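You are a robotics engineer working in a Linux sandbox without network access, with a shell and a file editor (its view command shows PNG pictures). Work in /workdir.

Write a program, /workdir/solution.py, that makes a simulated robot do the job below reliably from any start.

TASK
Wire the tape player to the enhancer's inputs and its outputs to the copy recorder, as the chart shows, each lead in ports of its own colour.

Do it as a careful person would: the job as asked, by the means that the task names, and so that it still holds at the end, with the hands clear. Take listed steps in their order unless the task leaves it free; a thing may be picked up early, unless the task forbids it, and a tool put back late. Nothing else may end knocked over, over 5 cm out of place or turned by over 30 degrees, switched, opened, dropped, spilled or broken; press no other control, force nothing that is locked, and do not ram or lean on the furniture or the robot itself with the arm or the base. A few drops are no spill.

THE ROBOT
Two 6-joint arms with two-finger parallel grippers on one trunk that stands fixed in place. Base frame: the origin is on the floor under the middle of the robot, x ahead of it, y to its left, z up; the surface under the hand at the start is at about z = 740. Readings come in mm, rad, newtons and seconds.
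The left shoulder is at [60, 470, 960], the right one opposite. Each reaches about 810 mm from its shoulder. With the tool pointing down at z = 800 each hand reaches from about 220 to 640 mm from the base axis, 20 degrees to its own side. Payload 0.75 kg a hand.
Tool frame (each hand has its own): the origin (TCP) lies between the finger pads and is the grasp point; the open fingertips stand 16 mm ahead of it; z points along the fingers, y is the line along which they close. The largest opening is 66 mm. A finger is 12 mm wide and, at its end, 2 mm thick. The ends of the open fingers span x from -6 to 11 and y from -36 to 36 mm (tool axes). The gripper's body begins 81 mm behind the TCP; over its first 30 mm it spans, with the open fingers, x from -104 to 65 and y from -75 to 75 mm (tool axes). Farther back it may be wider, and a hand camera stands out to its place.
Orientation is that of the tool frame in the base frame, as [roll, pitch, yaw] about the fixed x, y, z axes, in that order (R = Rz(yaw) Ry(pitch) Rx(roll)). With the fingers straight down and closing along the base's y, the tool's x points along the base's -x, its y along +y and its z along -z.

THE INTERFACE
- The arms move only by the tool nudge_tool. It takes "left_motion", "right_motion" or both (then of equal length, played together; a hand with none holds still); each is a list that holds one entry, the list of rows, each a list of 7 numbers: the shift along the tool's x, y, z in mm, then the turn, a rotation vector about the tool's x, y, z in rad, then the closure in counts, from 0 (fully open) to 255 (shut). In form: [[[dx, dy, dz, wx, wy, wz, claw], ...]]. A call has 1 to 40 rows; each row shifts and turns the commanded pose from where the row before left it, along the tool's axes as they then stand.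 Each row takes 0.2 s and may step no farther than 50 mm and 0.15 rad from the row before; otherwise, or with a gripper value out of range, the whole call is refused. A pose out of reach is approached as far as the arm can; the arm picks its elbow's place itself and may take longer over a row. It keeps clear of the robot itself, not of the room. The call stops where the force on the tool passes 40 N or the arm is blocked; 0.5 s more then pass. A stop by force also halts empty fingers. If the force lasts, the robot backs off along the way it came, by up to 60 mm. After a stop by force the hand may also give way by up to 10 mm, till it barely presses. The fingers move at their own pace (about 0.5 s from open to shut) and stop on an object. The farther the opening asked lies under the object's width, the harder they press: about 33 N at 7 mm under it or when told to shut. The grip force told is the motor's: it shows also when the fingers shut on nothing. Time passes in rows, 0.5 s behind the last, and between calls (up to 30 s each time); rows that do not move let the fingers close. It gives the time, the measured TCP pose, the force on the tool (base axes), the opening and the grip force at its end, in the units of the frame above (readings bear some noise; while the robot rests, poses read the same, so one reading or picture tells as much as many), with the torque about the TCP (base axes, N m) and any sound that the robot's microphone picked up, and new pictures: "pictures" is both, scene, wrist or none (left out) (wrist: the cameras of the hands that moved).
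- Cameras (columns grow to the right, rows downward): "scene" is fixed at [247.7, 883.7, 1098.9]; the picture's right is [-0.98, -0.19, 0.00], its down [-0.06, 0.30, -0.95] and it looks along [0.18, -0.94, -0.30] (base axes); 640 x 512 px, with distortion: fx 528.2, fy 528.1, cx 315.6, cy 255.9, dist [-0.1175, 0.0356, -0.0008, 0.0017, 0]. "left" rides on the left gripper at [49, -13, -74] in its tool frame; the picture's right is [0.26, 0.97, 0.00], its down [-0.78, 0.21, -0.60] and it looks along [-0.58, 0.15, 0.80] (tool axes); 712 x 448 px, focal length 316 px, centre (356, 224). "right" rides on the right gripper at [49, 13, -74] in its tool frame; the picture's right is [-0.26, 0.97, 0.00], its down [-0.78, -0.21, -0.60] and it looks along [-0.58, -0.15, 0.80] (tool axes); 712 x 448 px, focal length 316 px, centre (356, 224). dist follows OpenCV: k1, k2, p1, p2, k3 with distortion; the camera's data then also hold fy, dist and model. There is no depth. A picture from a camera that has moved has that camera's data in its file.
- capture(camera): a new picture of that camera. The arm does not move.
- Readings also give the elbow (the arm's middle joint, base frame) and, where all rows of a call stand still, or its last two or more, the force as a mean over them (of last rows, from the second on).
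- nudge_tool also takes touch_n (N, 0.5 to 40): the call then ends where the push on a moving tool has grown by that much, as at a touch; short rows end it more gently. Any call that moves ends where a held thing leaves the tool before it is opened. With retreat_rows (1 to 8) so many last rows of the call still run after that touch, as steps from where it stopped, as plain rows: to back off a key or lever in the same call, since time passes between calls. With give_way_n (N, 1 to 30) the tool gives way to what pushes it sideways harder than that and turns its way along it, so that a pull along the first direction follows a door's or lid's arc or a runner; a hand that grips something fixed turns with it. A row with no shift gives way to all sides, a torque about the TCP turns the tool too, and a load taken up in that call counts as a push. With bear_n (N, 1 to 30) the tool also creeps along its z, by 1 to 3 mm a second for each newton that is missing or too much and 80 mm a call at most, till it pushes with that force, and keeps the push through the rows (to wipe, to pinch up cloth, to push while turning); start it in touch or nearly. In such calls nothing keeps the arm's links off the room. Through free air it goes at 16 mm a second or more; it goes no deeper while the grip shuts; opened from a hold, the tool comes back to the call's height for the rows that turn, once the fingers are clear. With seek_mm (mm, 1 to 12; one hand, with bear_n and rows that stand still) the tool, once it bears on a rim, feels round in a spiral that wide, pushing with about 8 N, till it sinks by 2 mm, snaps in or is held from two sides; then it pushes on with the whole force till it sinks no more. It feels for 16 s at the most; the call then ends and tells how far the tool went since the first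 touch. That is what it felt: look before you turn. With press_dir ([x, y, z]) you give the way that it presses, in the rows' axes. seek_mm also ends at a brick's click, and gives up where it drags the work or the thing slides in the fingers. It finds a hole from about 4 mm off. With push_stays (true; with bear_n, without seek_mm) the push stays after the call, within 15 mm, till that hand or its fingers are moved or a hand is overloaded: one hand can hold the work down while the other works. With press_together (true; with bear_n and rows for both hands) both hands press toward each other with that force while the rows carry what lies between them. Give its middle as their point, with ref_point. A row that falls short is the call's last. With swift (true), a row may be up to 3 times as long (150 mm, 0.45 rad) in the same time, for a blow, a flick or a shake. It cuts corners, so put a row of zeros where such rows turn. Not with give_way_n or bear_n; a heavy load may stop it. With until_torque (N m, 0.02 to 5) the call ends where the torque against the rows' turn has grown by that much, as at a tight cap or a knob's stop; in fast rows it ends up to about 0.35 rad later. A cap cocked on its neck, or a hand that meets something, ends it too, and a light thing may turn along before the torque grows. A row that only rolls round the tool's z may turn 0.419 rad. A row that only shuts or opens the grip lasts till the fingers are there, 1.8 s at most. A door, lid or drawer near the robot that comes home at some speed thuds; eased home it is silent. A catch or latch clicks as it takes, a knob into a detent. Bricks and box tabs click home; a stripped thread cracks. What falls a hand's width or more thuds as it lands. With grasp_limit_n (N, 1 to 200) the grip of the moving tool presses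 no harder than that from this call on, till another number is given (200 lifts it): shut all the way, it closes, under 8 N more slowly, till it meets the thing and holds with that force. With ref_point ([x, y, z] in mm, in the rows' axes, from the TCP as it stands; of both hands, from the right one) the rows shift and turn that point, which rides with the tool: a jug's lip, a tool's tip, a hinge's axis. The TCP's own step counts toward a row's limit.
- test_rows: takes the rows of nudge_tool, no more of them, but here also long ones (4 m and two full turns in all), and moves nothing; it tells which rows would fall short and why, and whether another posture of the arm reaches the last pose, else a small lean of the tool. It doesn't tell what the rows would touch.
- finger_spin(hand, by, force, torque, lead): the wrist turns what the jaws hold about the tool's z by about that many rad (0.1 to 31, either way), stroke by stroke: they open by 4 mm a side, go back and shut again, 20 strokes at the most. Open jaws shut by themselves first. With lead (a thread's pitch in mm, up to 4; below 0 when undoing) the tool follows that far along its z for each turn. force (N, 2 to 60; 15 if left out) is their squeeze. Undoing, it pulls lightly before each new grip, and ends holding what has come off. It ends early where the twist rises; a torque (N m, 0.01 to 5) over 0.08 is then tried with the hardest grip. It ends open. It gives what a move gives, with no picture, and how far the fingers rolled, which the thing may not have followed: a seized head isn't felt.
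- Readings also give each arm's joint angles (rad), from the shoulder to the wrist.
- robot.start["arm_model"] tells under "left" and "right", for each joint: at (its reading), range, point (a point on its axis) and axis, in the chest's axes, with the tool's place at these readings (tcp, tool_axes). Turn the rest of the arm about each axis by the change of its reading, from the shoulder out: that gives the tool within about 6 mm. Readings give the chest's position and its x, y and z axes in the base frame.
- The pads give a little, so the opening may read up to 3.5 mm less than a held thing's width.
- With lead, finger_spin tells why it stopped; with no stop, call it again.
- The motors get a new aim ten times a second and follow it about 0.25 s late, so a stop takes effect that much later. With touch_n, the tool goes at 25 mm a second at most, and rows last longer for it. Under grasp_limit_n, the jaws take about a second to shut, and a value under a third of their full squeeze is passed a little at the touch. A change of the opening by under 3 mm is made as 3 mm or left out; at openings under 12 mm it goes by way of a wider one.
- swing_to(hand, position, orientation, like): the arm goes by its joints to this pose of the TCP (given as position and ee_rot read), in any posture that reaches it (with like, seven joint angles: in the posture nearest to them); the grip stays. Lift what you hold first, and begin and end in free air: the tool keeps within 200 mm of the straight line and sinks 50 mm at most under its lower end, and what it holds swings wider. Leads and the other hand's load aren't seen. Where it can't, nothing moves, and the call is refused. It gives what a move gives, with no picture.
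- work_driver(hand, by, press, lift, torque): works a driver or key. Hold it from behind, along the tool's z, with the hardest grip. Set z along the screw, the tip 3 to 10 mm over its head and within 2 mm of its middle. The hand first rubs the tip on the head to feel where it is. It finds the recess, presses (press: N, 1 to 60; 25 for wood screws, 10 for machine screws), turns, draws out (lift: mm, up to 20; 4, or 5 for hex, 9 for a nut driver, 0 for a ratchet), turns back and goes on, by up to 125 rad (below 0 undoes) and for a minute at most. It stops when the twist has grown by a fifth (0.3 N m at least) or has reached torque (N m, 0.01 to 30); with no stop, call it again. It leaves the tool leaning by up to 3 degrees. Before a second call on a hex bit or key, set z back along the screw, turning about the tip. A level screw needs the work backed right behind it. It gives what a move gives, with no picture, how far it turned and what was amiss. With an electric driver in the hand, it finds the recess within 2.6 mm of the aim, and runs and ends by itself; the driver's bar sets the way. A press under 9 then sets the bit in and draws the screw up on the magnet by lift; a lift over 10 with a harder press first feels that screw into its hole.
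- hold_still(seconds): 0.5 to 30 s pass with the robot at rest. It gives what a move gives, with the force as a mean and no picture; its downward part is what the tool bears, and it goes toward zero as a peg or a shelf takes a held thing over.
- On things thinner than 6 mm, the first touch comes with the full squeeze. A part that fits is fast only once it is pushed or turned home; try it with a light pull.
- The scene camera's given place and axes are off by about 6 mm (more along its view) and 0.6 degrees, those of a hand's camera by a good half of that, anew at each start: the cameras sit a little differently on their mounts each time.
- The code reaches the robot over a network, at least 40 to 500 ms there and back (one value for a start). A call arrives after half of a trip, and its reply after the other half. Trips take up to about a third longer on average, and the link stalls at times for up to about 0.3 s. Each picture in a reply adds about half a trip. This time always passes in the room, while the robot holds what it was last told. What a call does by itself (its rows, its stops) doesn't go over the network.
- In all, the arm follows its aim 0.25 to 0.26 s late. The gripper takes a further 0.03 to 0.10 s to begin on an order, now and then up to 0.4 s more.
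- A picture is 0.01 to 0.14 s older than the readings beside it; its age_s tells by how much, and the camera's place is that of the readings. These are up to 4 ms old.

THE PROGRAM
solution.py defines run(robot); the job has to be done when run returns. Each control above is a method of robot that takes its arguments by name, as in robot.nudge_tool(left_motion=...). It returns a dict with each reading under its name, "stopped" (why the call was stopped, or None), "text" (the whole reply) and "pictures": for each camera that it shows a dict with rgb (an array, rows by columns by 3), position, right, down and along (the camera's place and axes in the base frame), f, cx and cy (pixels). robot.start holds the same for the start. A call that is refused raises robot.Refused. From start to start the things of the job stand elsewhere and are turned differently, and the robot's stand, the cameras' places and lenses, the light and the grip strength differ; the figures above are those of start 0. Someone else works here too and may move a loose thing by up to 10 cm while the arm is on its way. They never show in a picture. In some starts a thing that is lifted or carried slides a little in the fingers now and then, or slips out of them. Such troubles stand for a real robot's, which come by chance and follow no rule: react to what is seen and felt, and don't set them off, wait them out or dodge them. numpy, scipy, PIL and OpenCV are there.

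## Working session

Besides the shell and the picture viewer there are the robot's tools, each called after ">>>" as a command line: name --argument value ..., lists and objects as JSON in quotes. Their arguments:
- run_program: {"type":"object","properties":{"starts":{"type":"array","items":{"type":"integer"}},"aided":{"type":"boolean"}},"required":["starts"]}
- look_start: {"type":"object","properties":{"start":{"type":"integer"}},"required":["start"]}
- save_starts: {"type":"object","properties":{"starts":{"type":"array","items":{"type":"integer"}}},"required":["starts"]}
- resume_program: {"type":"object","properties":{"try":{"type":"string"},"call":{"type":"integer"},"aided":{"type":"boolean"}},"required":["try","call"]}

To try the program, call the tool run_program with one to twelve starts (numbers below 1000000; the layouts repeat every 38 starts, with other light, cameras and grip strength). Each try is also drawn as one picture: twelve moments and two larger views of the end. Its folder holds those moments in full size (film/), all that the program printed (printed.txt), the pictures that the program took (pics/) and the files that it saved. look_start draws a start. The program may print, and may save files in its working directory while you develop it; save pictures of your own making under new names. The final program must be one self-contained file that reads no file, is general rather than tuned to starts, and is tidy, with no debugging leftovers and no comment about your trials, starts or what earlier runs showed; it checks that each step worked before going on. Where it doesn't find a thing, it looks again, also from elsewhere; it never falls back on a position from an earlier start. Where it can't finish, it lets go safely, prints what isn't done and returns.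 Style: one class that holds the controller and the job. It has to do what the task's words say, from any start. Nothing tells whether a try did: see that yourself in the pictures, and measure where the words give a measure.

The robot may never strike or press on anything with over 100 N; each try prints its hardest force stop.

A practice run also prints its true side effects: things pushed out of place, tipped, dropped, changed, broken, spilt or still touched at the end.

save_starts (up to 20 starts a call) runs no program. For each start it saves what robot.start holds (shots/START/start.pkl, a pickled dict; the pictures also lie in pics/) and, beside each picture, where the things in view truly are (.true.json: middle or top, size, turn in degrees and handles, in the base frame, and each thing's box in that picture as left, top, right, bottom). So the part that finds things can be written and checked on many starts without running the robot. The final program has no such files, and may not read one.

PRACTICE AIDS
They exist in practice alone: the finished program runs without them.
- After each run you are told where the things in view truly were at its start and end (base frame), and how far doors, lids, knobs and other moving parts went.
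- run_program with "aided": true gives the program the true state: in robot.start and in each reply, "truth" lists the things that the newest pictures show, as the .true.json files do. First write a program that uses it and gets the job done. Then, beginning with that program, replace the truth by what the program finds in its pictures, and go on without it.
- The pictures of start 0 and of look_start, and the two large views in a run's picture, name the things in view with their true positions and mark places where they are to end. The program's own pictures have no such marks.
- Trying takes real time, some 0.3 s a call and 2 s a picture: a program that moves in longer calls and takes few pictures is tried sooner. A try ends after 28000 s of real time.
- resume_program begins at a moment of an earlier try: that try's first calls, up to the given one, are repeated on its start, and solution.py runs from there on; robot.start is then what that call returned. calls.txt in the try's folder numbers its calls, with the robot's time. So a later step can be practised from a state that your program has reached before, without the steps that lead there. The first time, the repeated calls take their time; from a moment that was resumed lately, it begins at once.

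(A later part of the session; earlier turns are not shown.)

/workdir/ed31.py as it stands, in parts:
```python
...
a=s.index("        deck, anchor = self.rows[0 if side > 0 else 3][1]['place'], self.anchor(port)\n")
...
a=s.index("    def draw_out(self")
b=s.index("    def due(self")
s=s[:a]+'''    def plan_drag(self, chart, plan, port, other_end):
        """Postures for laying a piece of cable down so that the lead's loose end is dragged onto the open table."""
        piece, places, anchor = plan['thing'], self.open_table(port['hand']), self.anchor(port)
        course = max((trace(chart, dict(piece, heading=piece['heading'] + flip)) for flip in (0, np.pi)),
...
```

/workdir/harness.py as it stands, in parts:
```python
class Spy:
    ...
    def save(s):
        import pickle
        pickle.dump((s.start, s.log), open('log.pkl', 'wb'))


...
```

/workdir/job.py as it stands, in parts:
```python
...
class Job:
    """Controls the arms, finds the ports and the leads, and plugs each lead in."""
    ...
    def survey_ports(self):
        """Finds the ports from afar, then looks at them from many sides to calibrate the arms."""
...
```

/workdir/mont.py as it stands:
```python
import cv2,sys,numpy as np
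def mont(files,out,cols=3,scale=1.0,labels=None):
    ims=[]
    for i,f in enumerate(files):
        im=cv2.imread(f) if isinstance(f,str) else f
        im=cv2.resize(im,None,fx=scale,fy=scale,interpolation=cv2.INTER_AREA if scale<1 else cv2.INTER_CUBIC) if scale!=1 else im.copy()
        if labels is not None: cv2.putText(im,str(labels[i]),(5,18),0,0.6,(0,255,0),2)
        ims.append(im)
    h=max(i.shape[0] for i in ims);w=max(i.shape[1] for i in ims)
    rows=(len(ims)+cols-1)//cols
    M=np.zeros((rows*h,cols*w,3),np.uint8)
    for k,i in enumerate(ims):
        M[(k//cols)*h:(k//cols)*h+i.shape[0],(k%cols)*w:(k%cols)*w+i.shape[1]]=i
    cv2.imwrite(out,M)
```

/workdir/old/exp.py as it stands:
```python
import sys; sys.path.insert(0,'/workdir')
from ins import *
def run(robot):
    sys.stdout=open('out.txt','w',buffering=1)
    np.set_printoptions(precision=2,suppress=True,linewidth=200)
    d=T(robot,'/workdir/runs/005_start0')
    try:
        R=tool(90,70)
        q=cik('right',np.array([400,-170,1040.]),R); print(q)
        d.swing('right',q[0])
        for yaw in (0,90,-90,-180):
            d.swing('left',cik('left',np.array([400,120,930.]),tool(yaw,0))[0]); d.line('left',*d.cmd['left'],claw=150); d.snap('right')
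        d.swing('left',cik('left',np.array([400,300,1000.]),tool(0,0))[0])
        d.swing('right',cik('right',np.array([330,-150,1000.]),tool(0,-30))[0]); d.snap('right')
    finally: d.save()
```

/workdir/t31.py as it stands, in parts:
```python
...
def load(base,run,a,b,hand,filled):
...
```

>>> run_program --starts '[126,127,128,129,130,131,132,133,134,135,136,137]'

```text
start 126: the program ran to its end; ended at 1338 s after 670 calls; force stops 0; side effects: none; picture: runs/046_start126/film.png
truly, at the start (base frame, mm): red lead middle [315.0, 158.0, 742.0]; red plug middle [321.0, 332.0, 746.0], turned 163.0 degrees; red plug middle [295.0, -15.0, 746.0], turned 164.0 degrees; yellow lead middle [420.0, 182.0, 742.0]; yellow plug middle [403.0, 354.0, 746.0], turned 167.0 degrees; yellow plug middle [422.0, 6.0, 746.0], turned 172.0 degrees; white lead middle [529.0, 176.0, 742.0]; white plug middle [524.0, 349.0, 746.0], turned 161.0 degrees; white plug middle [517.0, 1.0, 746.0], turned 171.0 degrees; white lead middle [353.0, -218.0, 742.0]; white plug middle [379.0, -46.0, 746.0], turned 1.0 degrees; white plug middle [314.0, -387.0, 746.0], turned 1.0 degrees; red lead middle [430.0, -295.0, 742.0]; red plug middle [418.0, -121.0, 746.0], turned 14.0 degrees; red plug middle [428.0, -469.0, 746.0], turned 14.0 degrees; yellow lead middle [506.0, -312.0, 742.0]
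truly, at the end (base frame, mm): red lead middle [525.0, 31.0, 802.0]; red plug middle [537.0, 165.0, 791.0], turned 96.0 degrees; red plug middle [605.0, -54.0, 801.0], turned -179.0 degrees; yellow lead middle [545.0, 121.0, 806.0]; yellow plug middle [537.0, 255.0, 790.0], turned 90.0 degrees; yellow plug middle [606.0, -9.0, 801.0], turned 166.0 degrees; white lead middle [531.0, 166.0, 803.0]; white plug middle [537.0, 210.0, 790.0], turned 90.0 degrees; white plug middle [607.0, 37.0, 801.0], turned -179.0 degrees; white lead middle [537.0, -294.0, 801.0]; white plug middle [602.0, -204.0, 801.0], turned -8.0 degrees; white plug middle [529.0, -419.0, 790.0], turned 85.0 degrees; red lead middle [541.0, -243.0, 808.0]; red plug middle [603.0, -159.0, 801.0], turned -7.0 degrees; red plug middle [533.0, -330.0, 790.0], turned 84.0 degrees; yellow lead middle [533.0, -282.0, 798.0]

start 127: the program ran to its end; ended at 1136 s after 626 calls; force stops 0; side effects: none; picture: runs/046_start127/film.png
truly, at the start (base frame, mm): red lead middle [267.0, 151.0, 742.0]; red plug middle [261.0, 324.0, 746.0], turned 166.0 degrees; red plug middle [259.0, -23.0, 746.0], turned 168.0 degrees; yellow lead middle [313.0, 121.0, 743.0]; yellow plug middle [300.0, 292.0, 746.0], turned 138.0 degrees; yellow plug middle [309.0, -56.0, 746.0], turned 171.0 degrees; white lead middle [355.0, 182.0, 743.0]; white plug middle [336.0, 354.0, 746.0], turned 160.0 degrees; white plug middle [354.0, 6.0, 746.0], turned 175.0 degrees; white lead middle [245.0, -355.0, 743.0]; white plug middle [229.0, -183.0, 747.0], turned -7.0 degrees; white plug middle [254.0, -526.0, 746.0], turned 16.0 degrees; red lead middle [276.0, -281.0, 743.0]; red plug middle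 [245.0, -111.0, 746.0], turned 17.0 degrees; red plug middle [281.0, -451.0, 747.0], turned -15.0 degrees; yellow lead middle [347.0, -314.0, 742.0]
truly, at the end (base frame, mm): red lead middle [423.0, 55.0, 813.0]; red plug middle [437.0, 165.0, 790.0], turned 90.0 degrees; red plug middle [464.0, -52.0, 801.0], turned -169.0 degrees; yellow lead middle [425.0, 126.0, 806.0]; yellow plug middle [437.0, 255.0, 790.0], turned 89.0 degrees; yellow plug middle [467.0, -7.0, 801.0], turned -132.0 degrees; white lead middle [403.0, 99.0, 785.0]; white plug middle [437.0, 210.0, 790.0], turned 88.0 degrees; white plug middle [470.0, 38.0, 801.0], turned -177.0 degrees; white lead middle [410.0, -315.0, 816.0]; white plug middle [453.0, -202.0, 801.0], turned 10.0 degrees; white plug middle [419.0, -435.0, 790.0], turned 84.0 degrees; red lead middle [419.0, -251.0, 805.0]; red plug middle [457.0, -157.0, 801.0], turned -11.0 degrees; red plug middle [427.0, -346.0, 790.0], turned 85.0 degrees; yellow lead middle [411.0, -247.0, 815.0]

start 128: the program ran to its end; ended at 1060 s after 665 calls; force stops 0; side effects: none; picture: runs/046_start128/film.png
truly, at the start (base frame, mm): red lead middle [341.0, 193.0, 742.0]; red plug middle [354.0, 365.0, 746.0], turned 158.0 degrees; red plug middle [318.0, 21.0, 747.0], turned -95.0 degrees; yellow lead middle [349.0, 47.0, 742.0]; yellow plug middle [392.0, 214.0, 746.0], turned 147.0 degrees; yellow plug middle [291.0, -119.0, 746.0], turned 153.0 degrees; white lead middle [469.0, 114.0, 742.0]; white plug middle [491.0, 286.0, 746.0], turned 152.0 degrees; white plug middle [431.0, -57.0, 746.0], turned 162.0 degrees; white lead middle [347.0, -323.0, 742.0]; white plug middle [350.0, -148.0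, 746.0], turned 8.0 degrees; white plug middle [330.0, -495.0, 746.0], turned 9.0 degrees; red lead middle [426.0, -304.0, 742.0]; red plug middle [391.0, -139.0, 746.0], turned 45.0 degrees; red plug middle [509.0, -466.0, 746.0], turned 35.0 degrees; yellow lead middle [494.0, -227.0, 742.0]
truly, at the end (base frame, mm): red lead middle [503.0, 28.0, 804.0]; red plug middle [585.0, -51.0, 802.0], turned 166.0 degrees; yellow lead middle [530.0, 110.0, 824.0]; yellow plug middle [515.0, 253.0, 790.0], turned 93.0 degrees; yellow plug middle [589.0, -6.0, 801.0], turned 170.0 degrees; white lead middle [536.0, 116.0, 812.0]; white plug middle [518.0, 208.0, 790.0], turned 93.0 degrees; white plug middle [594.0, 38.0, 801.0], turned 180.0 degrees; white lead middle [526.0, -314.0, 811.0]; white plug middle [571.0, -201.0, 801.0], turned -1.0 degrees; white plug middle [534.0, -429.0, 790.0], turned 92.0 degrees; red lead middle [523.0, -253.0, 807.0]; red plug middle [575.0, -156.0, 801.0], turned -6.0 degrees; red plug middle [531.0, -339.0, 790.0], turned 92.0 degrees; yellow lead middle [520.0, -246.0, 806.0]; yellow plug middle [579.0, -111.0, 801.0], turned -6.0 degrees

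start 129: the program ran to its end; ended at 1480 s after 720 calls; force stops 0; side effects: none; picture: runs/046_start129/film.png
truly, at the start (base frame, mm): red lead middle [259.0, 89.0, 742.0]; red plug middle [255.0, 262.0, 746.0], turned 166.0 degrees; red plug middle [250.0, -86.0, 746.0], turned 168.0 degrees; yellow lead middle [410.0, 154.0, 744.0]; yellow plug middle [342.0, 312.0, 746.0], turned -171.0 degrees; yellow plug middle [455.0, -16.0, 746.0], turned 32.0 degrees; white lead middle [370.0, 110.0, 743.0]; white plug middle [390.0, 281.0, 747.0], turned 176.0 degrees; white plug middle [331.0, -62.0, 746.0], turned 163.0 degrees; white lead middle [310.0, -343.0, 742.0]; white plug middle [308.0, -173.0, 746.0], turned 8.0 degrees; white plug middle [312.0, -514.0, 746.0], turned 16.0 degrees; red lead middle [364.0, -338.0, 742.0]; red plug middle [368.0, -151.0, 746.0], turned 38.0 degrees; red plug middle [366.0, -519.0, 746.0], turned 21.0 degrees; yellow lead middle [423.0, -276.0, 744.0]
truly, at the end (base frame, mm): red lead middle [471.0, 66.0, 809.0]; red plug middle [469.0, 170.0, 790.0], turned 84.0 degrees; red plug middle [533.0, -60.0, 801.0], turned 170.0 degrees; yellow lead middle [472.0, 119.0, 802.0]; yellow plug middle [476.0, 260.0, 790.0], turned 85.0 degrees; yellow plug middle [533.0, -15.0, 801.0], turned 174.0 degrees; white lead middle [477.0, 118.0, 807.0]; white plug middle [472.0, 215.0, 790.0], turned 85.0 degrees; white plug middle [533.0, 30.0, 801.0], turned -178.0 degrees; white lead middle [482.0, -321.0, 817.0]; white plug middle [533.0, -210.0, 801.0], turned -9.0 degrees; white plug middle [487.0, -435.0, 790.0], turned 90.0 degrees; red lead middle [483.0, -258.0, 810.0]; red plug middle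 [533.0, -165.0, 801.0], turned -11.0 degrees; red plug middle [487.0, -345.0, 790.0], turned 91.0 degrees; yellow lead middle [480.0, -253.0, 808.0]

start 130: the program ran to its end; ended at 1071 s after 640 calls; force stops 0; side effects: none; picture: runs/046_start130/film.png
truly, at the start (base frame, mm): red lead middle [263.0, 70.0, 742.0]; red plug middle [284.0, 242.0, 746.0], turned 158.0 degrees; red plug middle [227.0, -101.0, 746.0], turned 159.0 degrees; yellow lead middle [380.0, 156.0, 743.0]; yellow plug middle [395.0, 328.0, 746.0], turned 154.0 degrees; yellow plug middle [348.0, -16.0, 746.0], turned 172.0 degrees; white lead middle [425.0, 78.0, 743.0]; white plug middle [448.0, 246.0, 747.0], turned 174.0 degrees; white plug middle [384.0, -92.0, 746.0], turned 160.0 degrees; white lead middle [265.0, -290.0, 742.0]; white plug middle [273.0, -115.0, 746.0], turned 6.0 degrees; white plug middle [243.0, -462.0, 746.0], turned 7.0 degrees; red lead middle [355.0, -284.0, 742.0]; red plug middle [333.0, -111.0, 746.0], turned 17.0 degrees; red plug middle [363.0, -458.0, 746.0], turned 17.0 degrees; yellow lead middle [448.0, -368.0, 742.0]
truly, at the end (base frame, mm): red lead middle [468.0, -4.0, 808.0]; red plug middle [470.0, 111.0, 790.0], turned -84.0 degrees; red plug middle [515.0, -115.0, 801.0], turned 143.0 degrees; yellow lead middle [465.0, 64.0, 806.0]; yellow plug middle [469.0, 201.0, 790.0], turned 90.0 degrees; yellow plug middle [519.0, -70.0, 801.0], turned 169.0 degrees; white lead middle [478.0, 59.0, 812.0]; white plug middle [469.0, 156.0, 790.0], turned 90.0 degrees; white plug middle [522.0, -25.0, 801.0], turned 174.0 degrees; white lead middle [463.0, -372.0, 818.0]; white plug middle [505.0, -265.0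, 801.0], turned -5.0 degrees; white plug middle [487.0, -485.0, 790.0], turned -91.0 degrees; red lead middle [471.0, -309.0, 809.0]; red plug middle [508.0, -220.0, 801.0], turned -16.0 degrees; red plug middle [486.0, -395.0, 790.0], turned 91.0 degrees; yellow lead middle [468.0, -306.0, 808.0]

start 131: the program ran to its end; ended at 1265 s after 610 calls; force stops 0; side effects: none; picture: runs/046_start131/film.png
truly, at the start (base frame, mm): red lead middle [239.0, 69.0, 742.0]; red plug middle [241.0, 240.0, 746.0], turned 160.0 degrees; red plug middle [222.0, -105.0, 746.0], turned 165.0 degrees; yellow lead middle [324.0, 152.0, 742.0]; yellow plug middle [361.0, 313.0, 746.0], turned 147.0 degrees; yellow plug middle [278.0, -8.0, 746.0], turned 155.0 degrees; white lead middle [437.0, 56.0, 742.0]; white plug middle [402.0, 225.0, 746.0], turned 170.0 degrees; white plug middle [456.0, -118.0, 746.0], turned -180.0 degrees; white lead middle [284.0, -290.0, 742.0]; white plug middle [292.0, -116.0, 746.0], turned 7.0 degrees; white plug middle [262.0, -462.0, 746.0], turned 7.0 degrees; red lead middle [339.0, -264.0, 742.0]; red plug middle [355.0, -92.0, 746.0], turned 9.0 degrees; red plug middle [320.0, -438.0, 746.0], turned 8.0 degrees; yellow lead middle [428.0, -353.0, 742.0]
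truly, at the end (base frame, mm): red lead middle [467.0, 50.0, 815.0]; red plug middle [458.0, 163.0, 790.0], turned 86.0 degrees; red plug middle [533.0, -60.0, 801.0], turned 173.0 degrees; yellow lead middle [467.0, 119.0, 819.0]; yellow plug middle [461.0, 253.0, 790.0], turned 89.0 degrees; yellow plug middle [533.0, -15.0, 801.0], turned 174.0 degrees; white lead middle [471.0, 113.0, 812.0]; white plug middle [458.0, 208.0, 790.0], turned 88.0 degrees; white plug middle [533.0, 30.0, 801.0], turned 178.0 degrees; white lead middle [482.0, -320.0, 816.0]; white plug middle [533.0, -210.0, 801.0], turned -4.0 degrees; white plug middle [486.0, -435.0, 790.0], turned 90.0 degrees; red lead middle [483.0, -257.0, 810.0]; red plug middle [533.0, -165.0, 801.0], turned -9.0 degrees; red plug middle [487.0, -345.0, 790.0], turned 90.0 degrees; yellow lead middle [480.0, -254.0, 808.0]

start 132: the program ran to its end; ended at 992 s after 598 calls; force stops 0; side effects: none; picture: runs/046_start132/film.png
truly, at the start (base frame, mm): red lead middle [320.0, 254.0, 748.0]; red plug middle [338.0, 431.0, 746.0], turned 175.0 degrees; red plug middle [319.0, 83.0, 747.0], turned -167.0 degrees; yellow lead middle [347.0, 176.0, 742.0]; yellow plug middle [332.0, 349.0, 746.0], turned 160.0 degrees; yellow plug middle [347.0, 1.0, 746.0], turned 171.0 degrees; white lead middle [466.0, 251.0, 742.0]; white plug middle [499.0, 421.0, 746.0], turned 148.0 degrees; white plug middle [415.0, 83.0, 746.0], turned 157.0 degrees; white lead middle [302.0, -303.0, 742.0]; white plug middle [287.0, -129.0, 746.0], turned 14.0 degrees; white plug middle [302.0, -476.0, 746.0], turned 15.0 degrees; red lead middle [256.0, -164.0, 742.0]; red plug middle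 [258.0, 11.0, 746.0], turned 10.0 degrees; red plug middle [241.0, -336.0, 746.0], turned 9.0 degrees; yellow lead middle [399.0, -245.0, 742.0]
truly, at the end (base frame, mm): red lead middle [460.0, 100.0, 817.0]; red plug middle [477.0, 211.0, 790.0], turned 86.0 degrees; red plug middle [508.0, -13.0, 801.0], turned 170.0 degrees; yellow lead middle [462.0, 168.0, 816.0]; yellow plug middle [482.0, 301.0, 790.0], turned 88.0 degrees; yellow plug middle [507.0, 32.0, 801.0], turned 176.0 degrees; white lead middle [474.0, 157.0, 814.0]; white plug middle [480.0, 256.0, 790.0], turned 86.0 degrees; white plug middle [506.0, 77.0, 801.0], turned 174.0 degrees; white lead middle [439.0, -257.0, 810.0]; white plug middle [512.0, -163.0, 801.0], turned 0.0 degrees; white plug middle [470.0, -377.0, 790.0], turned 84.0 degrees; red lead middle [474.0, -202.0, 813.0]; red plug middle [511.0, -118.0, 801.0], turned -3.0 degrees; red plug middle [479.0, -287.0, 790.0], turned 85.0 degrees; yellow lead middle [456.0, -207.0, 805.0]

start 133: the program ran to its end; ended at 1276 s after 676 calls; force stops 0; side effects: none; picture: runs/046_start133/film.png
truly, at the start (base frame, mm): red lead middle [317.0, 133.0, 743.0]; red plug middle [377.0, 295.0, 746.0], turned 156.0 degrees; red plug middle [289.0, -34.0, 746.0], turned 179.0 degrees; yellow lead middle [343.0, 133.0, 743.0]; yellow plug middle [287.0, 295.0, 746.0], turned 178.0 degrees; yellow plug middle [376.0, -41.0, 746.0], turned 177.0 degrees; white lead middle [485.0, 107.0, 742.0]; white plug middle [457.0, 278.0, 746.0], turned 168.0 degrees; white plug middle [496.0, -68.0, 746.0], turned 178.0 degrees; white lead middle [340.0, -349.0, 742.0]; white plug middle [344.0, -176.0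, 746.0], turned 2.0 degrees; white plug middle [325.0, -521.0, 746.0], turned 2.0 degrees; red lead middle [425.0, -304.0, 745.0]; red plug middle [377.0, -135.0, 746.0], turned 23.0 degrees; red plug middle [399.0, -473.0, 746.0], turned -8.0 degrees; yellow lead middle [437.0, -281.0, 743.0]
truly, at the end (base frame, mm): red lead middle [518.0, 55.0, 808.0]; red plug middle [566.0, -56.0, 801.0], turned 157.0 degrees; yellow lead middle [518.0, 120.0, 807.0]; yellow plug middle [567.0, -11.0, 801.0], turned 146.0 degrees; white lead middle [514.0, 115.0, 802.0]; white plug middle [568.0, 34.0, 801.0], turned 158.0 degrees; white lead middle [512.0, -313.0, 799.0]; white plug middle [564.0, -206.0, 801.0], turned -23.0 degrees; white plug middle [532.0, -428.0, 790.0], turned 89.0 degrees; red lead middle [527.0, -256.0, 806.0]; red plug middle [564.0, -161.0, 801.0], turned -3.0 degrees; red plug middle [535.0, -338.0, 790.0], turned 89.0 degrees; yellow lead middle [521.0, -248.0, 806.0]; yellow plug middle [565.0, -116.0, 801.0], turned -2.0 degrees; yellow plug middle [533.0, -383.0, 790.0], turned 88.0 degrees; copy recorder middle [655.0, -386.0, 792.0], turned -91.0 degrees

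start 134: the program ran to its end; ended at 1001 s after 625 calls; force stops 0; side effects: none; picture: runs/046_start134/film.png
truly, at the start (base frame, mm): red lead middle [351.0, 209.0, 742.0]; red plug middle [312.0, 378.0, 746.0], turned 177.0 degrees; red plug middle [376.0, 36.0, 746.0], turned 179.0 degrees; yellow lead middle [484.0, 34.0, 743.0]; yellow plug middle [431.0, 200.0, 746.0], turned -163.0 degrees; yellow plug middle [523.0, -138.0, 746.0], turned -175.0 degrees; white lead middle [460.0, 143.0, 742.0]; white plug middle [455.0, 316.0, 746.0], turned 161.0 degrees; white plug middle [449.0, -31.0, 746.0], turned 174.0 degrees; white lead middle [363.0, -250.0, 743.0]; white plug middle [371.0, -77.0, 746.0], turned 171.0 degrees; white plug middle [345.0, -421.0, 746.0], turned 8.0 degrees; red lead middle [313.0, -215.0, 743.0]; red plug middle [310.0, -41.0, 746.0], turned 8.0 degrees; red plug middle [294.0, -387.0, 746.0], turned 166.0 degrees; yellow lead middle [439.0, -307.0, 742.0]
truly, at the end (base frame, mm): red lead middle [532.0, 55.0, 810.0]; red plug middle [592.0, -50.0, 801.0], turned 160.0 degrees; yellow lead middle [519.0, 134.0, 806.0]; yellow plug middle [521.0, 253.0, 790.0], turned 90.0 degrees; yellow plug middle [590.0, -6.0, 801.0], turned -37.0 degrees; white lead middle [521.0, 113.0, 804.0]; white plug middle [588.0, 39.0, 801.0], turned 176.0 degrees; white lead middle [520.0, -298.0, 809.0]; white plug middle [598.0, -200.0, 801.0], turned -4.0 degrees; white plug middle [523.0, -421.0, 790.0], turned 90.0 degrees; red lead middle [530.0, -243.0, 806.0]; red plug middle [596.0, -156.0, 801.0], turned -8.0 degrees; red plug middle [523.0, -331.0, 790.0], turned 89.0 degrees; yellow lead middle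 [526.0, -258.0, 808.0]; yellow plug middle [594.0, -111.0, 801.0], turned -6.0 degrees; yellow plug middle [522.0, -376.0, 790.0], turned 90.0 degrees

start 135: the program ran to its end; ended at 1152 s after 647 calls; force stops 0; side effects: none; picture: runs/046_start135/film.png
truly, at the start (base frame, mm): red lead middle [275.0, 231.0, 742.0]; red plug middle [307.0, 401.0, 746.0], turned 154.0 degrees; red plug middle [228.0, 62.0, 746.0], turned 155.0 degrees; yellow lead middle [353.0, 212.0, 744.0]; yellow plug middle [343.0, 385.0, 746.0], turned 5.0 degrees; yellow plug middle [350.0, 37.0, 746.0], turned 170.0 degrees; white lead middle [402.0, 266.0, 742.0]; white plug middle [380.0, 438.0, 746.0], turned 162.0 degrees; white plug middle [406.0, 91.0, 746.0], turned 177.0 degrees; white lead middle [291.0, -255.0, 744.0]; white plug middle [276.0, -79.0, 746.0], turned 2.0 degrees; white plug middle [287.0, -428.0, 746.0], turned 10.0 degrees; red lead middle [326.0, -204.0, 743.0]; red plug middle [318.0, -30.0, 746.0], turned 14.0 degrees; red plug middle [323.0, -378.0, 747.0], turned -2.0 degrees; yellow lead middle [418.0, -240.0, 742.0]
truly, at the end (base frame, mm): red lead middle [472.0, 153.0, 813.0]; red plug middle [487.0, 265.0, 790.0], turned 90.0 degrees; red plug middle [508.0, 44.0, 801.0], turned 177.0 degrees; yellow lead middle [473.0, 219.0, 808.0]; yellow plug middle [487.0, 355.0, 790.0], turned 90.0 degrees; yellow plug middle [515.0, 89.0, 801.0], turned -180.0 degrees; white lead middle [490.0, 218.0, 807.0]; white plug middle [487.0, 310.0, 790.0], turned 89.0 degrees; white plug middle [521.0, 133.0, 801.0], turned -179.0 degrees; white lead middle [462.0, -229.0, 794.0]; white plug middle [488.0, -105.0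, 801.0], turned -172.0 degrees; white plug middle [486.0, -335.0, 790.0], turned 90.0 degrees; red lead middle [471.0, -157.0, 796.0]; red plug middle [494.0, -60.0, 801.0], turned 6.0 degrees; red plug middle [487.0, -245.0, 790.0], turned 90.0 degrees; yellow lead middle [462.0, -153.0, 811.0]

start 136: the program ran to its end; ended at 1473 s after 910 calls; force stops 0; side effects: none; picture: runs/046_start136/film.png
truly, at the start (base frame, mm): red lead middle [382.0, 215.0, 743.0]; red plug middle [423.0, 387.0, 746.0], turned 152.0 degrees; red plug middle [335.0, 46.0, 746.0], turned 166.0 degrees; yellow lead middle [345.0, 100.0, 743.0]; yellow plug middle [381.0, 266.0, 746.0], turned 164.0 degrees; yellow plug middle [297.0, -67.0, 746.0], turned 159.0 degrees; white lead middle [497.0, 160.0, 742.0]; white plug middle [464.0, 329.0, 746.0], turned 170.0 degrees; white plug middle [513.0, -15.0, 746.0], turned 180.0 degrees; white lead middle [343.0, -256.0, 742.0]; white plug middle [343.0, -82.0, 746.0], turned 9.0 degrees; white plug middle [328.0, -429.0, 746.0], turned 10.0 degrees; red lead middle [424.0, -252.0, 742.0]; red plug middle [421.0, -77.0, 746.0], turned 11.0 degrees; red plug middle [414.0, -425.0, 746.0], turned 11.0 degrees; yellow lead middle [509.0, -306.0, 742.0]
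truly, at the end (base frame, mm): red lead middle [498.0, 102.0, 772.0]; red plug middle [519.0, 166.0, 790.0], turned 90.0 degrees; red plug middle [545.0, -14.0, 750.0], turned -135.0 degrees; yellow lead middle [526.0, 114.0, 799.0]; yellow plug middle [517.0, 255.0, 790.0], turned 92.0 degrees; yellow plug middle [589.0, -11.0, 801.0], turned 142.0 degrees; white lead middle [525.0, 127.0, 796.0]; white plug middle [518.0, 211.0, 790.0], turned 89.0 degrees; white plug middle [589.0, 34.0, 801.0], turned 155.0 degrees; white lead middle [533.0, -315.0, 817.0]; white plug middle [589.0, -206.0, 801.0], turned -4.0 degrees; white plug middle [530.0, -429.0, 790.0], turned 90.0 degrees; red lead middle [532.0, -252.0, 809.0]; red plug middle [589.0, -161.0, 801.0], turned -16.0 degrees; red plug middle [531.0, -339.0, 790.0], turned 90.0 degrees; yellow lead middle [530.0, -249.0, 808.0]
Not done: the red port of the enhancer's inputs is empty.

start 137: the program ran to its end; ended at 1036 s after 618 calls; force stops 0; side effects: none; picture: runs/046_start137/film.png
truly, at the start (base frame, mm): red lead middle [227.0, 141.0, 744.0]; red plug middle [236.0, 314.0, 746.0], turned 174.0 degrees; red plug middle [203.0, -31.0, 747.0], turned -163.0 degrees; yellow lead middle [268.0, 58.0, 744.0]; yellow plug middle [292.0, 226.0, 747.0], turned -176.0 degrees; yellow plug middle [235.0, -114.0, 746.0], turned 161.0 degrees; white lead middle [377.0, 12.0, 742.0]; white plug middle [345.0, 182.0, 746.0], turned 170.0 degrees; white plug middle [393.0, -163.0, 746.0], turned 180.0 degrees; white lead middle [240.0, -389.0, 742.0]; white plug middle [222.0, -215.0, 746.0], turned 16.0 degrees; white plug middle [244.0, -563.0, 746.0], turned 17.0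 degrees; red lead middle [303.0, -349.0, 743.0]; red plug middle [289.0, -177.0, 747.0], turned -77.0 degrees; red plug middle [307.0, -520.0, 746.0], turned 20.0 degrees; yellow lead middle [332.0, -280.0, 744.0]
truly, at the end (base frame, mm): red lead middle [418.0, -3.0, 812.0]; red plug middle [427.0, 102.0, 790.0], turned -84.0 degrees; red plug middle [473.0, -126.0, 801.0], turned -131.0 degrees; yellow lead middle [423.0, 52.0, 804.0]; yellow plug middle [420.0, 191.0, 790.0], turned 94.0 degrees; yellow plug middle [467.0, -81.0, 801.0], turned 168.0 degrees; white lead middle [418.0, 55.0, 790.0]; white plug middle [423.0, 147.0, 790.0], turned -83.0 degrees; white plug middle [461.0, -37.0, 801.0], turned 177.0 degrees; white lead middle [432.0, -382.0, 832.0]; white plug middle [493.0, -275.0, 801.0], turned 26.0 degrees; white plug middle [430.0, -493.0, 790.0], turned -91.0 degrees; red lead middle [432.0, -318.0, 800.0]; red plug middle [487.0, -231.0, 801.0], turned -8.0 degrees; red plug middle [431.0, -403.0, 790.0], turned 90.0 degrees; yellow lead middle [427.0, -315.0, 810.0]
```

View /workdir/runs/046_start136/film.png

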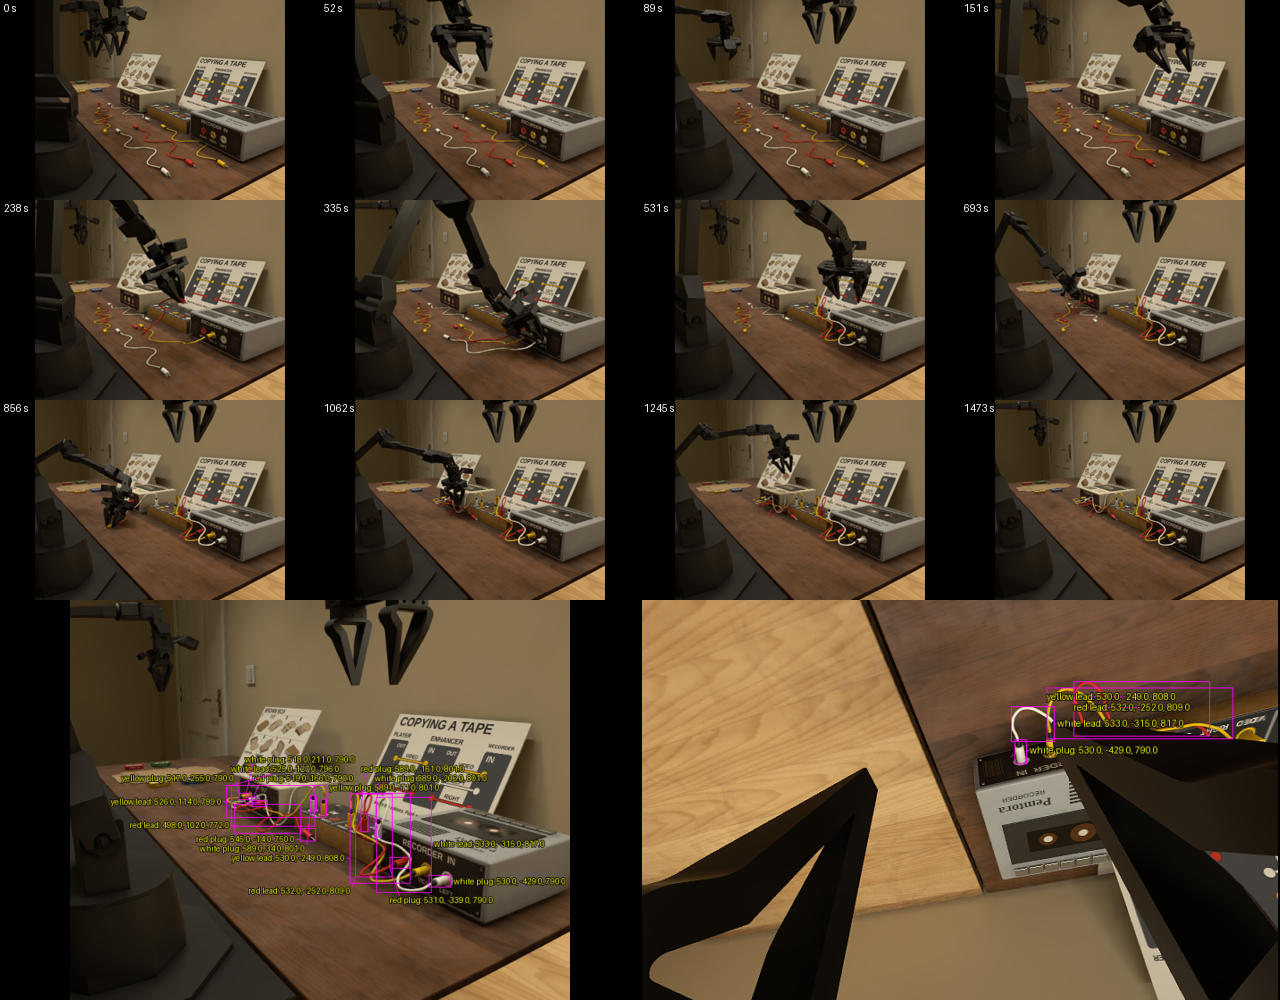

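View /workdir/runs/046_start133/film.png

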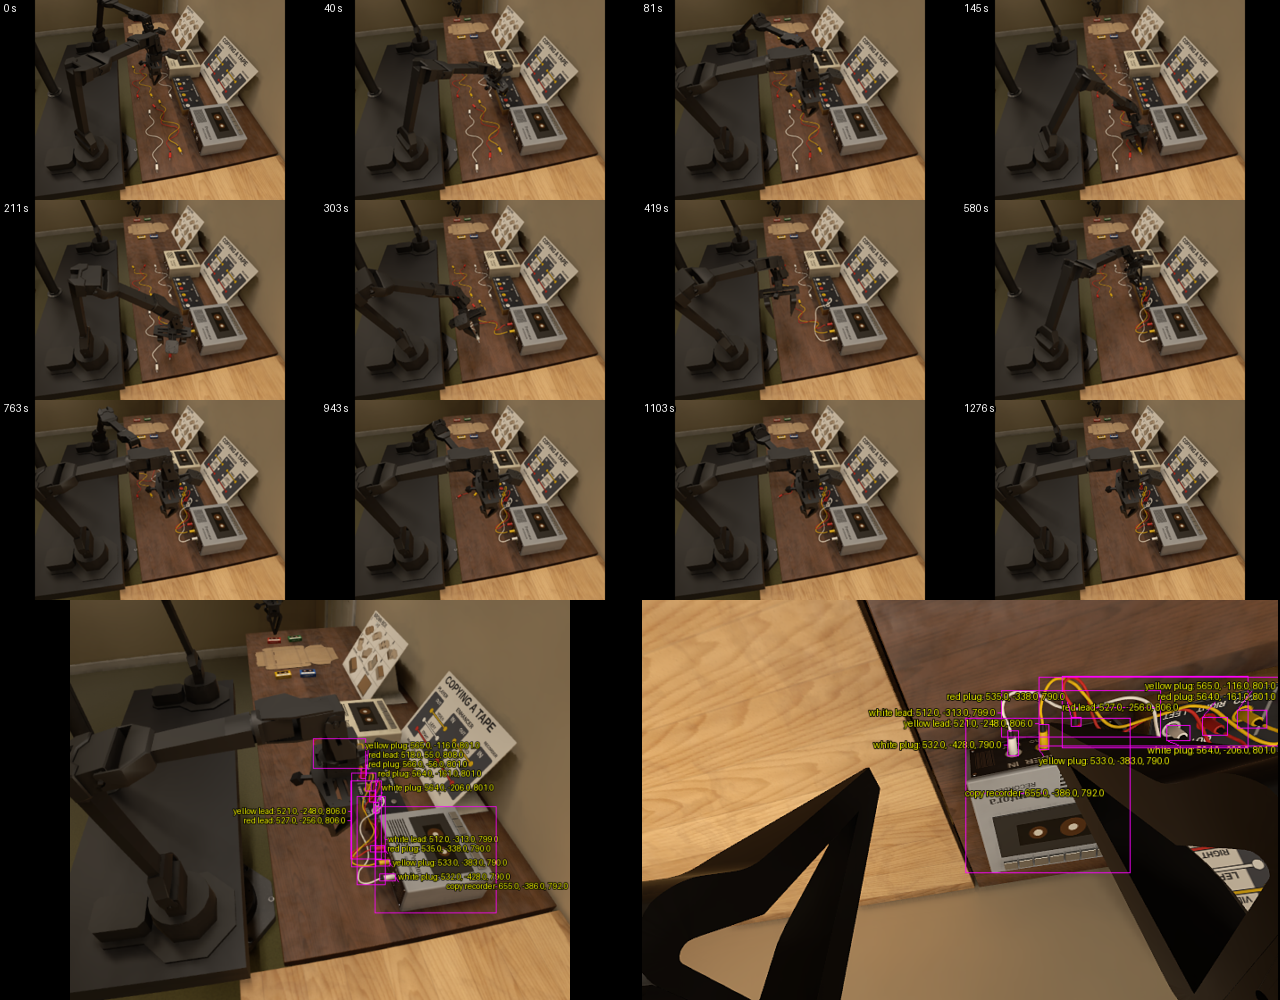

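```bash
cd /workdir; ls runs/046_start136; ls runs/046_start136/pics | wc -l; cat vp.py; cat harness.py; cat exp.py; head -5 runs/046_start136/calls.txt; cat runs/046_start136/printed.txt
```

```text
calls.txt
film
film.png
pics
printed.txt
solution.py
496
import sys,glob,cv2,numpy as np
from mont import mont
run=sys.argv[1]; F={int(f.split('/')[-1].split('_')[0]):f for f in glob.glob(f'runs/{run}/pics/*.png')}
ids=[int(a) for a in sys.argv[2].split(',')]
mont([(255*(cv2.imread(F[i])/255.)**.7).astype('uint8') for i in ids],'v/a.png',int(sys.argv[3]) if len(sys.argv)>3 else 3,float(sys.argv[4]) if len(sys.argv)>4 else 0.7,ids)


class Spy:
    def __init__(s, robot):
        s.rb = robot; s.start = robot.start; s.Refused = robot.Refused; s.log = []; s.job = None
    def __getattr__(s, name):
        def call(**kw):
            assert len(s.log) < 1200, 'cap'
            r = getattr(s.rb, name)(**kw)
            s.log.append(dict(name=name, kw=kw, r=r))
            return r
        return call
    def save(s):
        import pickle
        pickle.dump((s.start, s.log), open('log.pkl', 'wb'))


def restore(robot, run):
    import pickle, sys
    sys.stdout = open('out.txt', 'w', buffering=1)
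    np.set_printoptions(precision=1, suppress=True, linewidth=200, legacy='1.25')
    s, L = pickle.load(open('/workdir/runs/' + run + '/log.pkl', 'rb'))
    spy = Spy(robot); now = spy.start; spy.start = s
    j = Job(spy)
    j.error, j.rows = pickle.load(open('/workdir/runs/' + run + '/cal.pkl', 'rb')); j.ports = sum(j.rows, [])
    for l in L[:53]:
        r = l['r']
        if 'left_joint angles' in r: j.state = r
        for h, p in r['pictures'].items(): j.keep(h, p)
    j.state = robot.hold_still(seconds=0.5)
    for h in HANDS:
        w = j.state[h + '_grip_width']; j.claw[h] = 0 if w > 50 else AJAR if w > 20 else SHUT
        j.swing(h, j.aim_for(h, j.joints(h)))
    return j, spy

def run(robot):
    import sys,pickle,copy
    sys.stdout=open('out.txt','w',buffering=1)
    np.set_printoptions(precision=1,suppress=True,linewidth=200,legacy='1.25')
    spy=Spy(robot); j=Job(spy)
    global log
    log=lambda *a: print(len(spy.log),*a)
    try:
        j.run()
    except Exception:
        import traceback; traceback.print_exc(file=sys.stdout)
    finally:
        spy.save()
        pickle.dump((j.error,[[{k:v for k,v in p.items() if k!='seen'} for p in r] for r in j.rows]),open('cal.pkl','wb'))
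1 1.9 s swing_to
2 3.7 s swing_to
3 6.3 s nudge_tool
4 6.4 s capture
5 8.6 s nudge_tool
Not done: the red port of the enhancer's inputs is empty.
```

```bash
cd /workdir && awk '$2>900 && $2<1130' runs/046_start136/calls.txt | awk '{printf "%s:%s:%s ", $1,$2,substr($4,1,1)} END{print ""}'; ls runs/046_start136/pics | sed -n '330,380p' | tr '\n' ' '
```

```text
541:900.1:n 542:900.3:c 543:906.2:n 544:906.3:c 545:908.0:n 546:909.7:n 547:911.3:n 548:912.7:n 549:913.5:n 550:914.7:n 551:916.0:n 552:918.0:n 553:920.8:n 554:920.9:c 555:923.3:n 556:923.4:c 557:926.2:n 558:926.4:c 559:928.9:n 560:929.0:c 561:931.1:n 562:931.2:c 563:936.6:n 564:936.7:c 565:938.2:n 566:939.9:n 567:941.5:n 568:942.9:n 569:943.7:n 570:944.9:n 571:946.1:n 572:948.2:n 573:951.1:n 574:951.2:c 575:953.6:n 576:953.7:c 577:956.6:n 578:956.7:c 579:959.3:n 580:959.4:c 581:961.5:n 582:961.6:c 583:967.2:n 584:967.3:c 585:969.0:n 586:970.7:n 587:972.3:n 588:973.7:n 589:974.5:n 590:975.7:n 591:976.9:n 592:979.0:n 593:981.9:n 594:982.1:c 595:984.4:n 596:984.5:c 597:987.4:n 598:987.5:c 599:990.0:n 600:990.1:c 601:992.3:n 602:992.4:c 603:997.6:n 604:997.7:c 605:999.5:n 606:1001.1:n 607:1002.7:n 608:1004.4:n 609:1005.8:n 610:1006.6:n 611:1008.0:n 612:1009.2:n 613:1011.2:n 614:1014.2:n 615:1014.3:c 616:1016.7:n 617:1016.8:c 618:1019.7:n 619:1019.8:c 620:1022.3:n 621:1022.4:c 622:1024.5:n 623:1024.6:c 624:1030.2:n 625:1030.3:c 626:1031.9:n 627:1033.5:n 628:1035.1:n 629:1036.5:n 630:1037.3:n 631:1038.5:n 632:1039.8:n 633:1041.8:n 634:1044.8:n 635:1044.9:c 636:1047.3:n 637:1047.4:c 638:1050.3:n 639:1050.4:c 640:1052.9:n 641:1053.0:c 642:1055.2:n 643:1055.3:c 644:1060.8:n 645:1061.0:c 646:1062.5:n 647:1064.1:n 648:1065.7:n 649:1067.3:n 650:1068.7:n 651:1069.6:n 652:1070.8:n 653:1072.0:n 654:1074.0:n 655:1077.1:n 656:1077.2:c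 657:1079.6:n 658:1079.7:c 659:1082.6:n 660:1082.7:c 661:1085.2:n 662:1085.3:c 663:1087.4:n 664:1087.5:c 665:1093.0:n 666:1093.1:c 667:1094.7:n 668:1096.3:n 669:1098.0:n 670:1099.5:n 671:1101.0:n 672:1101.8:n 673:1103.0:n 674:1104.2:n 675:1106.2:n 676:1109.2:n 677:1109.3:c 678:1111.6:n 679:1111.7:c 680:1114.6:n 681:1114.7:c 682:1117.2:n 683:1117.3:c 684:1119.4:n 685:1119.5:c 686:1125.1:n 687:1125.2:c 688:1126.7:n 689:1128.3:n 
679_left.png 681_left.json 681_left.png 691_left.json 691_left.png 693_left.json 693_left.png 695_left.json 695_left.png 697_left.json 697_left.png 699_left.json 699_left.png 701_left.json 701_left.png 713_left.json 713_left.png 715_left.json 715_left.png 717_left.json 717_left.png 719_left.json 719_left.png 721_left.json 721_left.png 723_left.json 723_left.png 734_left.json 734_left.png 736_left.json 736_left.png 738_left.json 738_left.png 740_left.json 740_left.png 743_left.json 743_left.png 745_left.json 745_left.png 756_left.json 756_left.png 758_left.json 758_left.png 760_left.json 760_left.png 762_left.json 762_left.png 764_left.json 764_left.png 766_left.json 766_left.png 
```

```bash
cd /workdir && awk '$2>740 && $2<=900' runs/046_start136/calls.txt | awk '{printf "%s:%s ", $1,substr($4,1,1)} END{print ""}'; ls runs/046_start136/pics | grep png | awk -F_ '$1>430 && $1<610 {printf "%s ", $0}'
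```

```text
440:n 441:n 442:n 443:c 444:n 445:c 446:n 447:n 448:n 449:n 450:n 451:n 452:n 453:n 454:n 455:n 456:n 457:n 458:n 459:n 460:n 461:c 462:n 463:c 464:n 465:c 466:n 467:c 468:n 469:c 470:n 471:c 472:n 473:n 474:n 475:n 476:n 477:n 478:n 479:n 480:n 481:c 482:n 483:c 484:n 485:n 486:n 487:n 488:n 489:n 490:n 491:n 492:n 493:n 494:n 495:n 496:n 497:n 498:c 499:n 500:c 501:n 502:c 503:n 504:c 505:n 506:c 507:n 508:c 509:n 510:n 511:n 512:n 513:n 514:n 515:n 516:n 517:n 518:c 519:n 520:c 521:n 522:n 523:n 524:n 525:n 526:n 527:n 528:n 529:n 530:n 531:n 532:n 533:n 534:c 535:n 536:c 537:n 538:c 539:n 540:c 
435_left.png 438_left.png 440_left.png 442_left.png 444_left.png 446_left.png 455_left.png 457_left.png 473_left.png 475_left.png 477_left.png 479_left.png 481_left.png 484_left.png 493_left.png 495_left.png 512_left.png 514_left.png 516_left.png 518_left.png 520_left.png 522_left.png 532_left.png 534_left.png 550_left.png 552_left.png 554_left.png 556_left.png 558_left.png 560_left.png 571_left.png 573_left.png 587_left.png 589_left.png 591_left.png 593_left.png 595_left.png 598_left.png 608_left.png 
```

```bash
cd /workdir && cat > vc.py <<'E'
import sys,glob,cv2
from mont import mont
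run=sys.argv[1]
F=sorted(glob.glob(f'runs/{run}/pics/*.png'),key=lambda f:int(f.split('/')[-1].split('_')[0]))
F=[f for f in F if int(f.split('/')[-1].split('_')[0])>0]
C=[int(l.split()[0]) for l in open(f'runs/{run}/calls.txt') if 'capture' in l]
assert len(F)==len(C),(len(F),len(C))
M=dict(zip(C,F))
ids=[int(a) for a in sys.argv[2].split(',')]
mont([(255*(cv2.imread(M[i])/255.)**.7).astype('uint8') for i in ids],'v/a.png',int(sys.argv[3]) if len(sys.argv)>3 else 3,float(sys.argv[4]) if len(sys.argv)>4 else 0.7,ids)
E
python3 vc.py 046_start136 498,500,508,518,520,534,536,544,564 3 0.75
```

```text
(no output)
```

View /workdir/v/a.png

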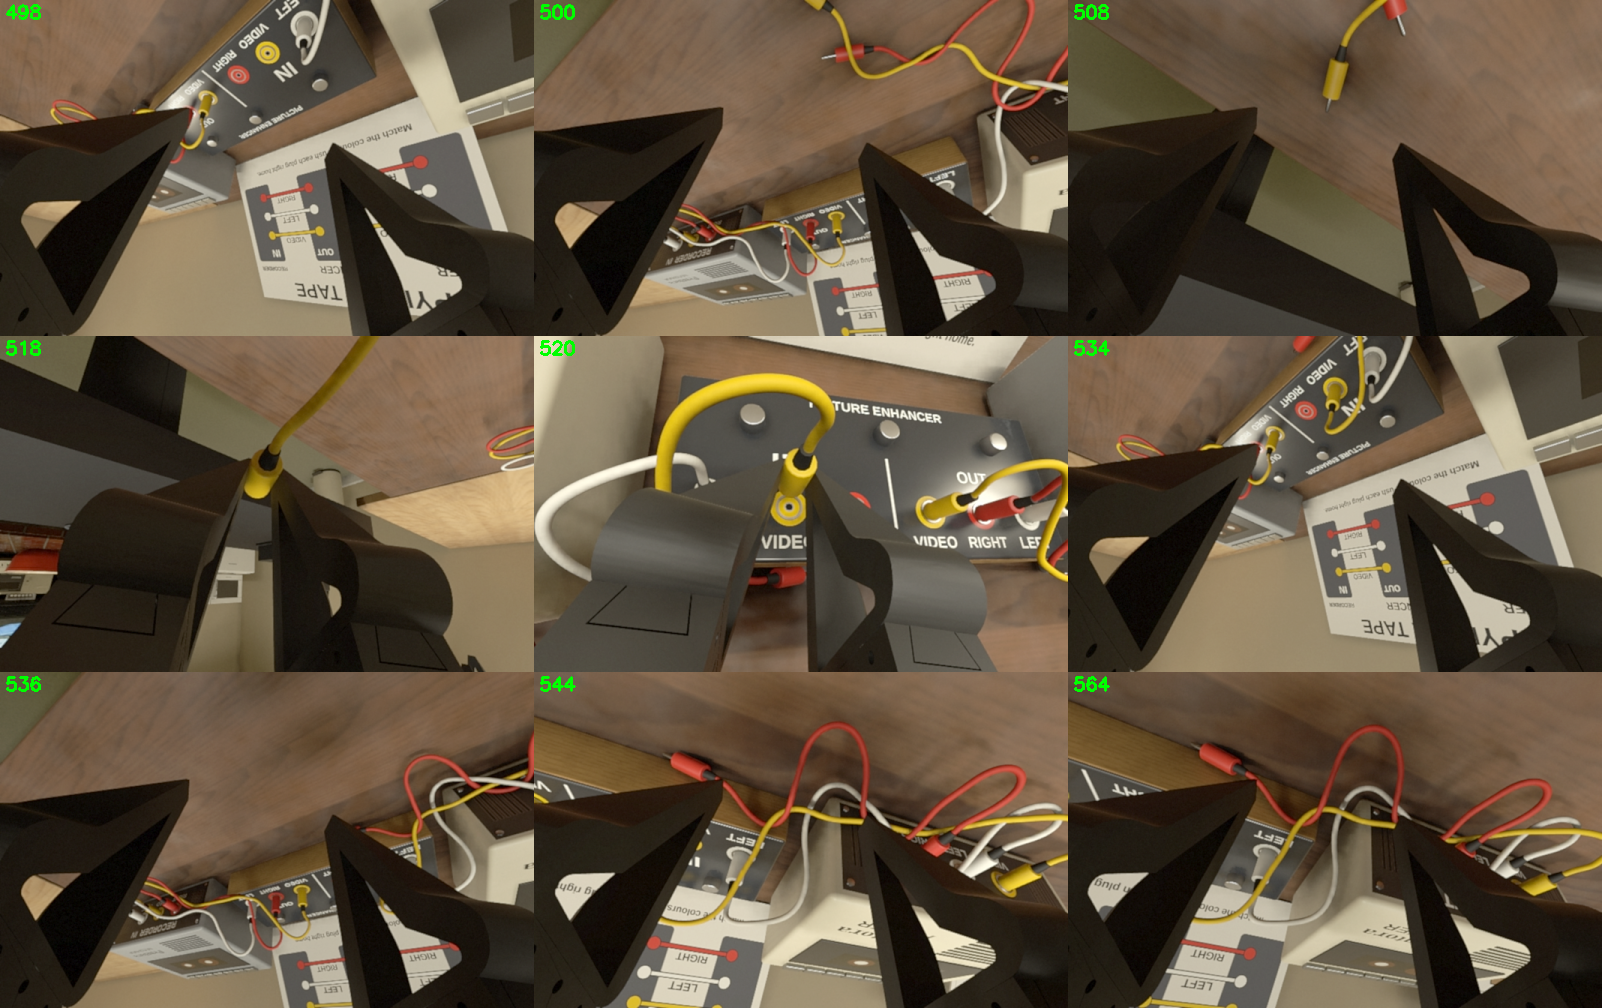

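>>> save_starts --starts '[136]'

```text
shots/136: start.pkl, pics/000_scene.true.json, pics/000_right.true.json, pics/000_left.true.json
```

```bash
cd /workdir && cat > exp_cal.py <<'E'
def run(robot):
    import sys,pickle
    sys.stdout=open('out.txt','w',buffering=1)
    np.set_printoptions(precision=1,suppress=True,linewidth=200,legacy='1.25')
    spy=Spy(robot); spy.start=pickle.load(open('/workdir/shots/START/start.pkl','rb')); j=Job(spy)
    global log
    log=lambda *a: print(len(spy.log),*a)
    try:
        j.survey_ports()
        log([p['place'] for p in j.ports])
    except Exception:
        import traceback; traceback.print_exc(file=sys.stdout)
    finally:
        spy.save()
        pickle.dump((j.error,[[{k:v for k,v in p.items() if k!='seen'} for p in r] for r in j.rows]),open('cal.pkl','wb'))
E
cat job.py harness.py > solution.py; sed 's/START/136/' exp_cal.py >> solution.py; python3 -m py_compile solution.py; cat t33.py
```

```text
from t31 import *
for base,run,a,b,hand,filled,colour,row in (('027_start65','042_start65',16,42,'left','111100000000','yellow',1),('027_start65','042_start65',57,83,'left','111100000000','yellow',1),('031_start118','035_start118',16,22,'left','111110000000','red',1),('031_start118','034_start118',16,42,'left','111110000000','red',1),('027_start64','038_start64',16,42,'right','111111001111','red',2),('029_start83','039_start83',16,42,'right','000000011111','yellow',2),('029_start81','036_start81',16,42,'left','110000000000','red',0)):
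    j,V=load(base,run,a,b,hand,filled)
    chart=j.chart(V[:4])
    for v in V[4:]: chart=j.chart([v],chart)
    port=next(p for p in j.rows[row] if p['colour']==colour)
    job.log=lambda *a: None
    plugs=j.allot(hand,j.loose_plugs(hand,chart))
    job.log=print; j.pick=lambda *a: None
    print(run); j.draw_out(chart,plugs,port)
```

>>> resume_program --try "046_start136" --call 1

```text
start 136: the program ran to its end; ended at 88 s after 54 calls; force stops 0; side effects: none; picture: runs/048_start136/film.png
truly, at the start (base frame, mm): red lead middle [382.0, 215.0, 743.0]; red plug middle [423.0, 387.0, 746.0], turned 152.0 degrees; red plug middle [335.0, 46.0, 746.0], turned 166.0 degrees; yellow lead middle [345.0, 100.0, 743.0]; yellow plug middle [381.0, 266.0, 746.0], turned 164.0 degrees; yellow plug middle [297.0, -67.0, 746.0], turned 159.0 degrees; white lead middle [497.0, 160.0, 742.0]; white plug middle [464.0, 329.0, 746.0], turned 170.0 degrees; white plug middle [513.0, -15.0, 746.0], turned 180.0 degrees; white lead middle [343.0, -256.0, 742.0]; white plug middle [343.0, -82.0, 746.0], turned 9.0 degrees; white plug middle [328.0, -429.0, 746.0], turned 10.0 degrees; red lead middle [424.0, -252.0, 742.0]; red plug middle [421.0, -77.0, 746.0], turned 11.0 degrees; red plug middle [414.0, -425.0, 746.0], turned 11.0 degrees; yellow lead middle [509.0, -306.0, 742.0]
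truly, at the end (base frame, mm): red lead middle [382.0, 215.0, 743.0]; red plug middle [423.0, 387.0, 746.0], turned 152.0 degrees; red plug middle [335.0, 46.0, 746.0], turned 166.0 degrees; yellow lead middle [345.0, 100.0, 743.0]; yellow plug middle [381.0, 266.0, 746.0], turned 164.0 degrees; yellow plug middle [297.0, -67.0, 746.0], turned 159.0 degrees; white lead middle [497.0, 160.0, 742.0]; white plug middle [464.0, 329.0, 746.0], turned 170.0 degrees; white plug middle [513.0, -15.0, 746.0], turned 180.0 degrees; white lead middle [343.0, -256.0, 742.0]; white plug middle [343.0, -82.0, 746.0], turned 9.0 degrees; white plug middle [328.0, -429.0, 746.0], turned 10.0 degrees; red lead middle [424.0, -252.0, 742.0]; red plug middle [421.0, -77.0, 746.0], turned 11.0 degrees; red plug middle [414.0, -425.0, 746.0], turned 11.0 degrees; yellow lead middle [509.0, -306.0, 742.0]
```

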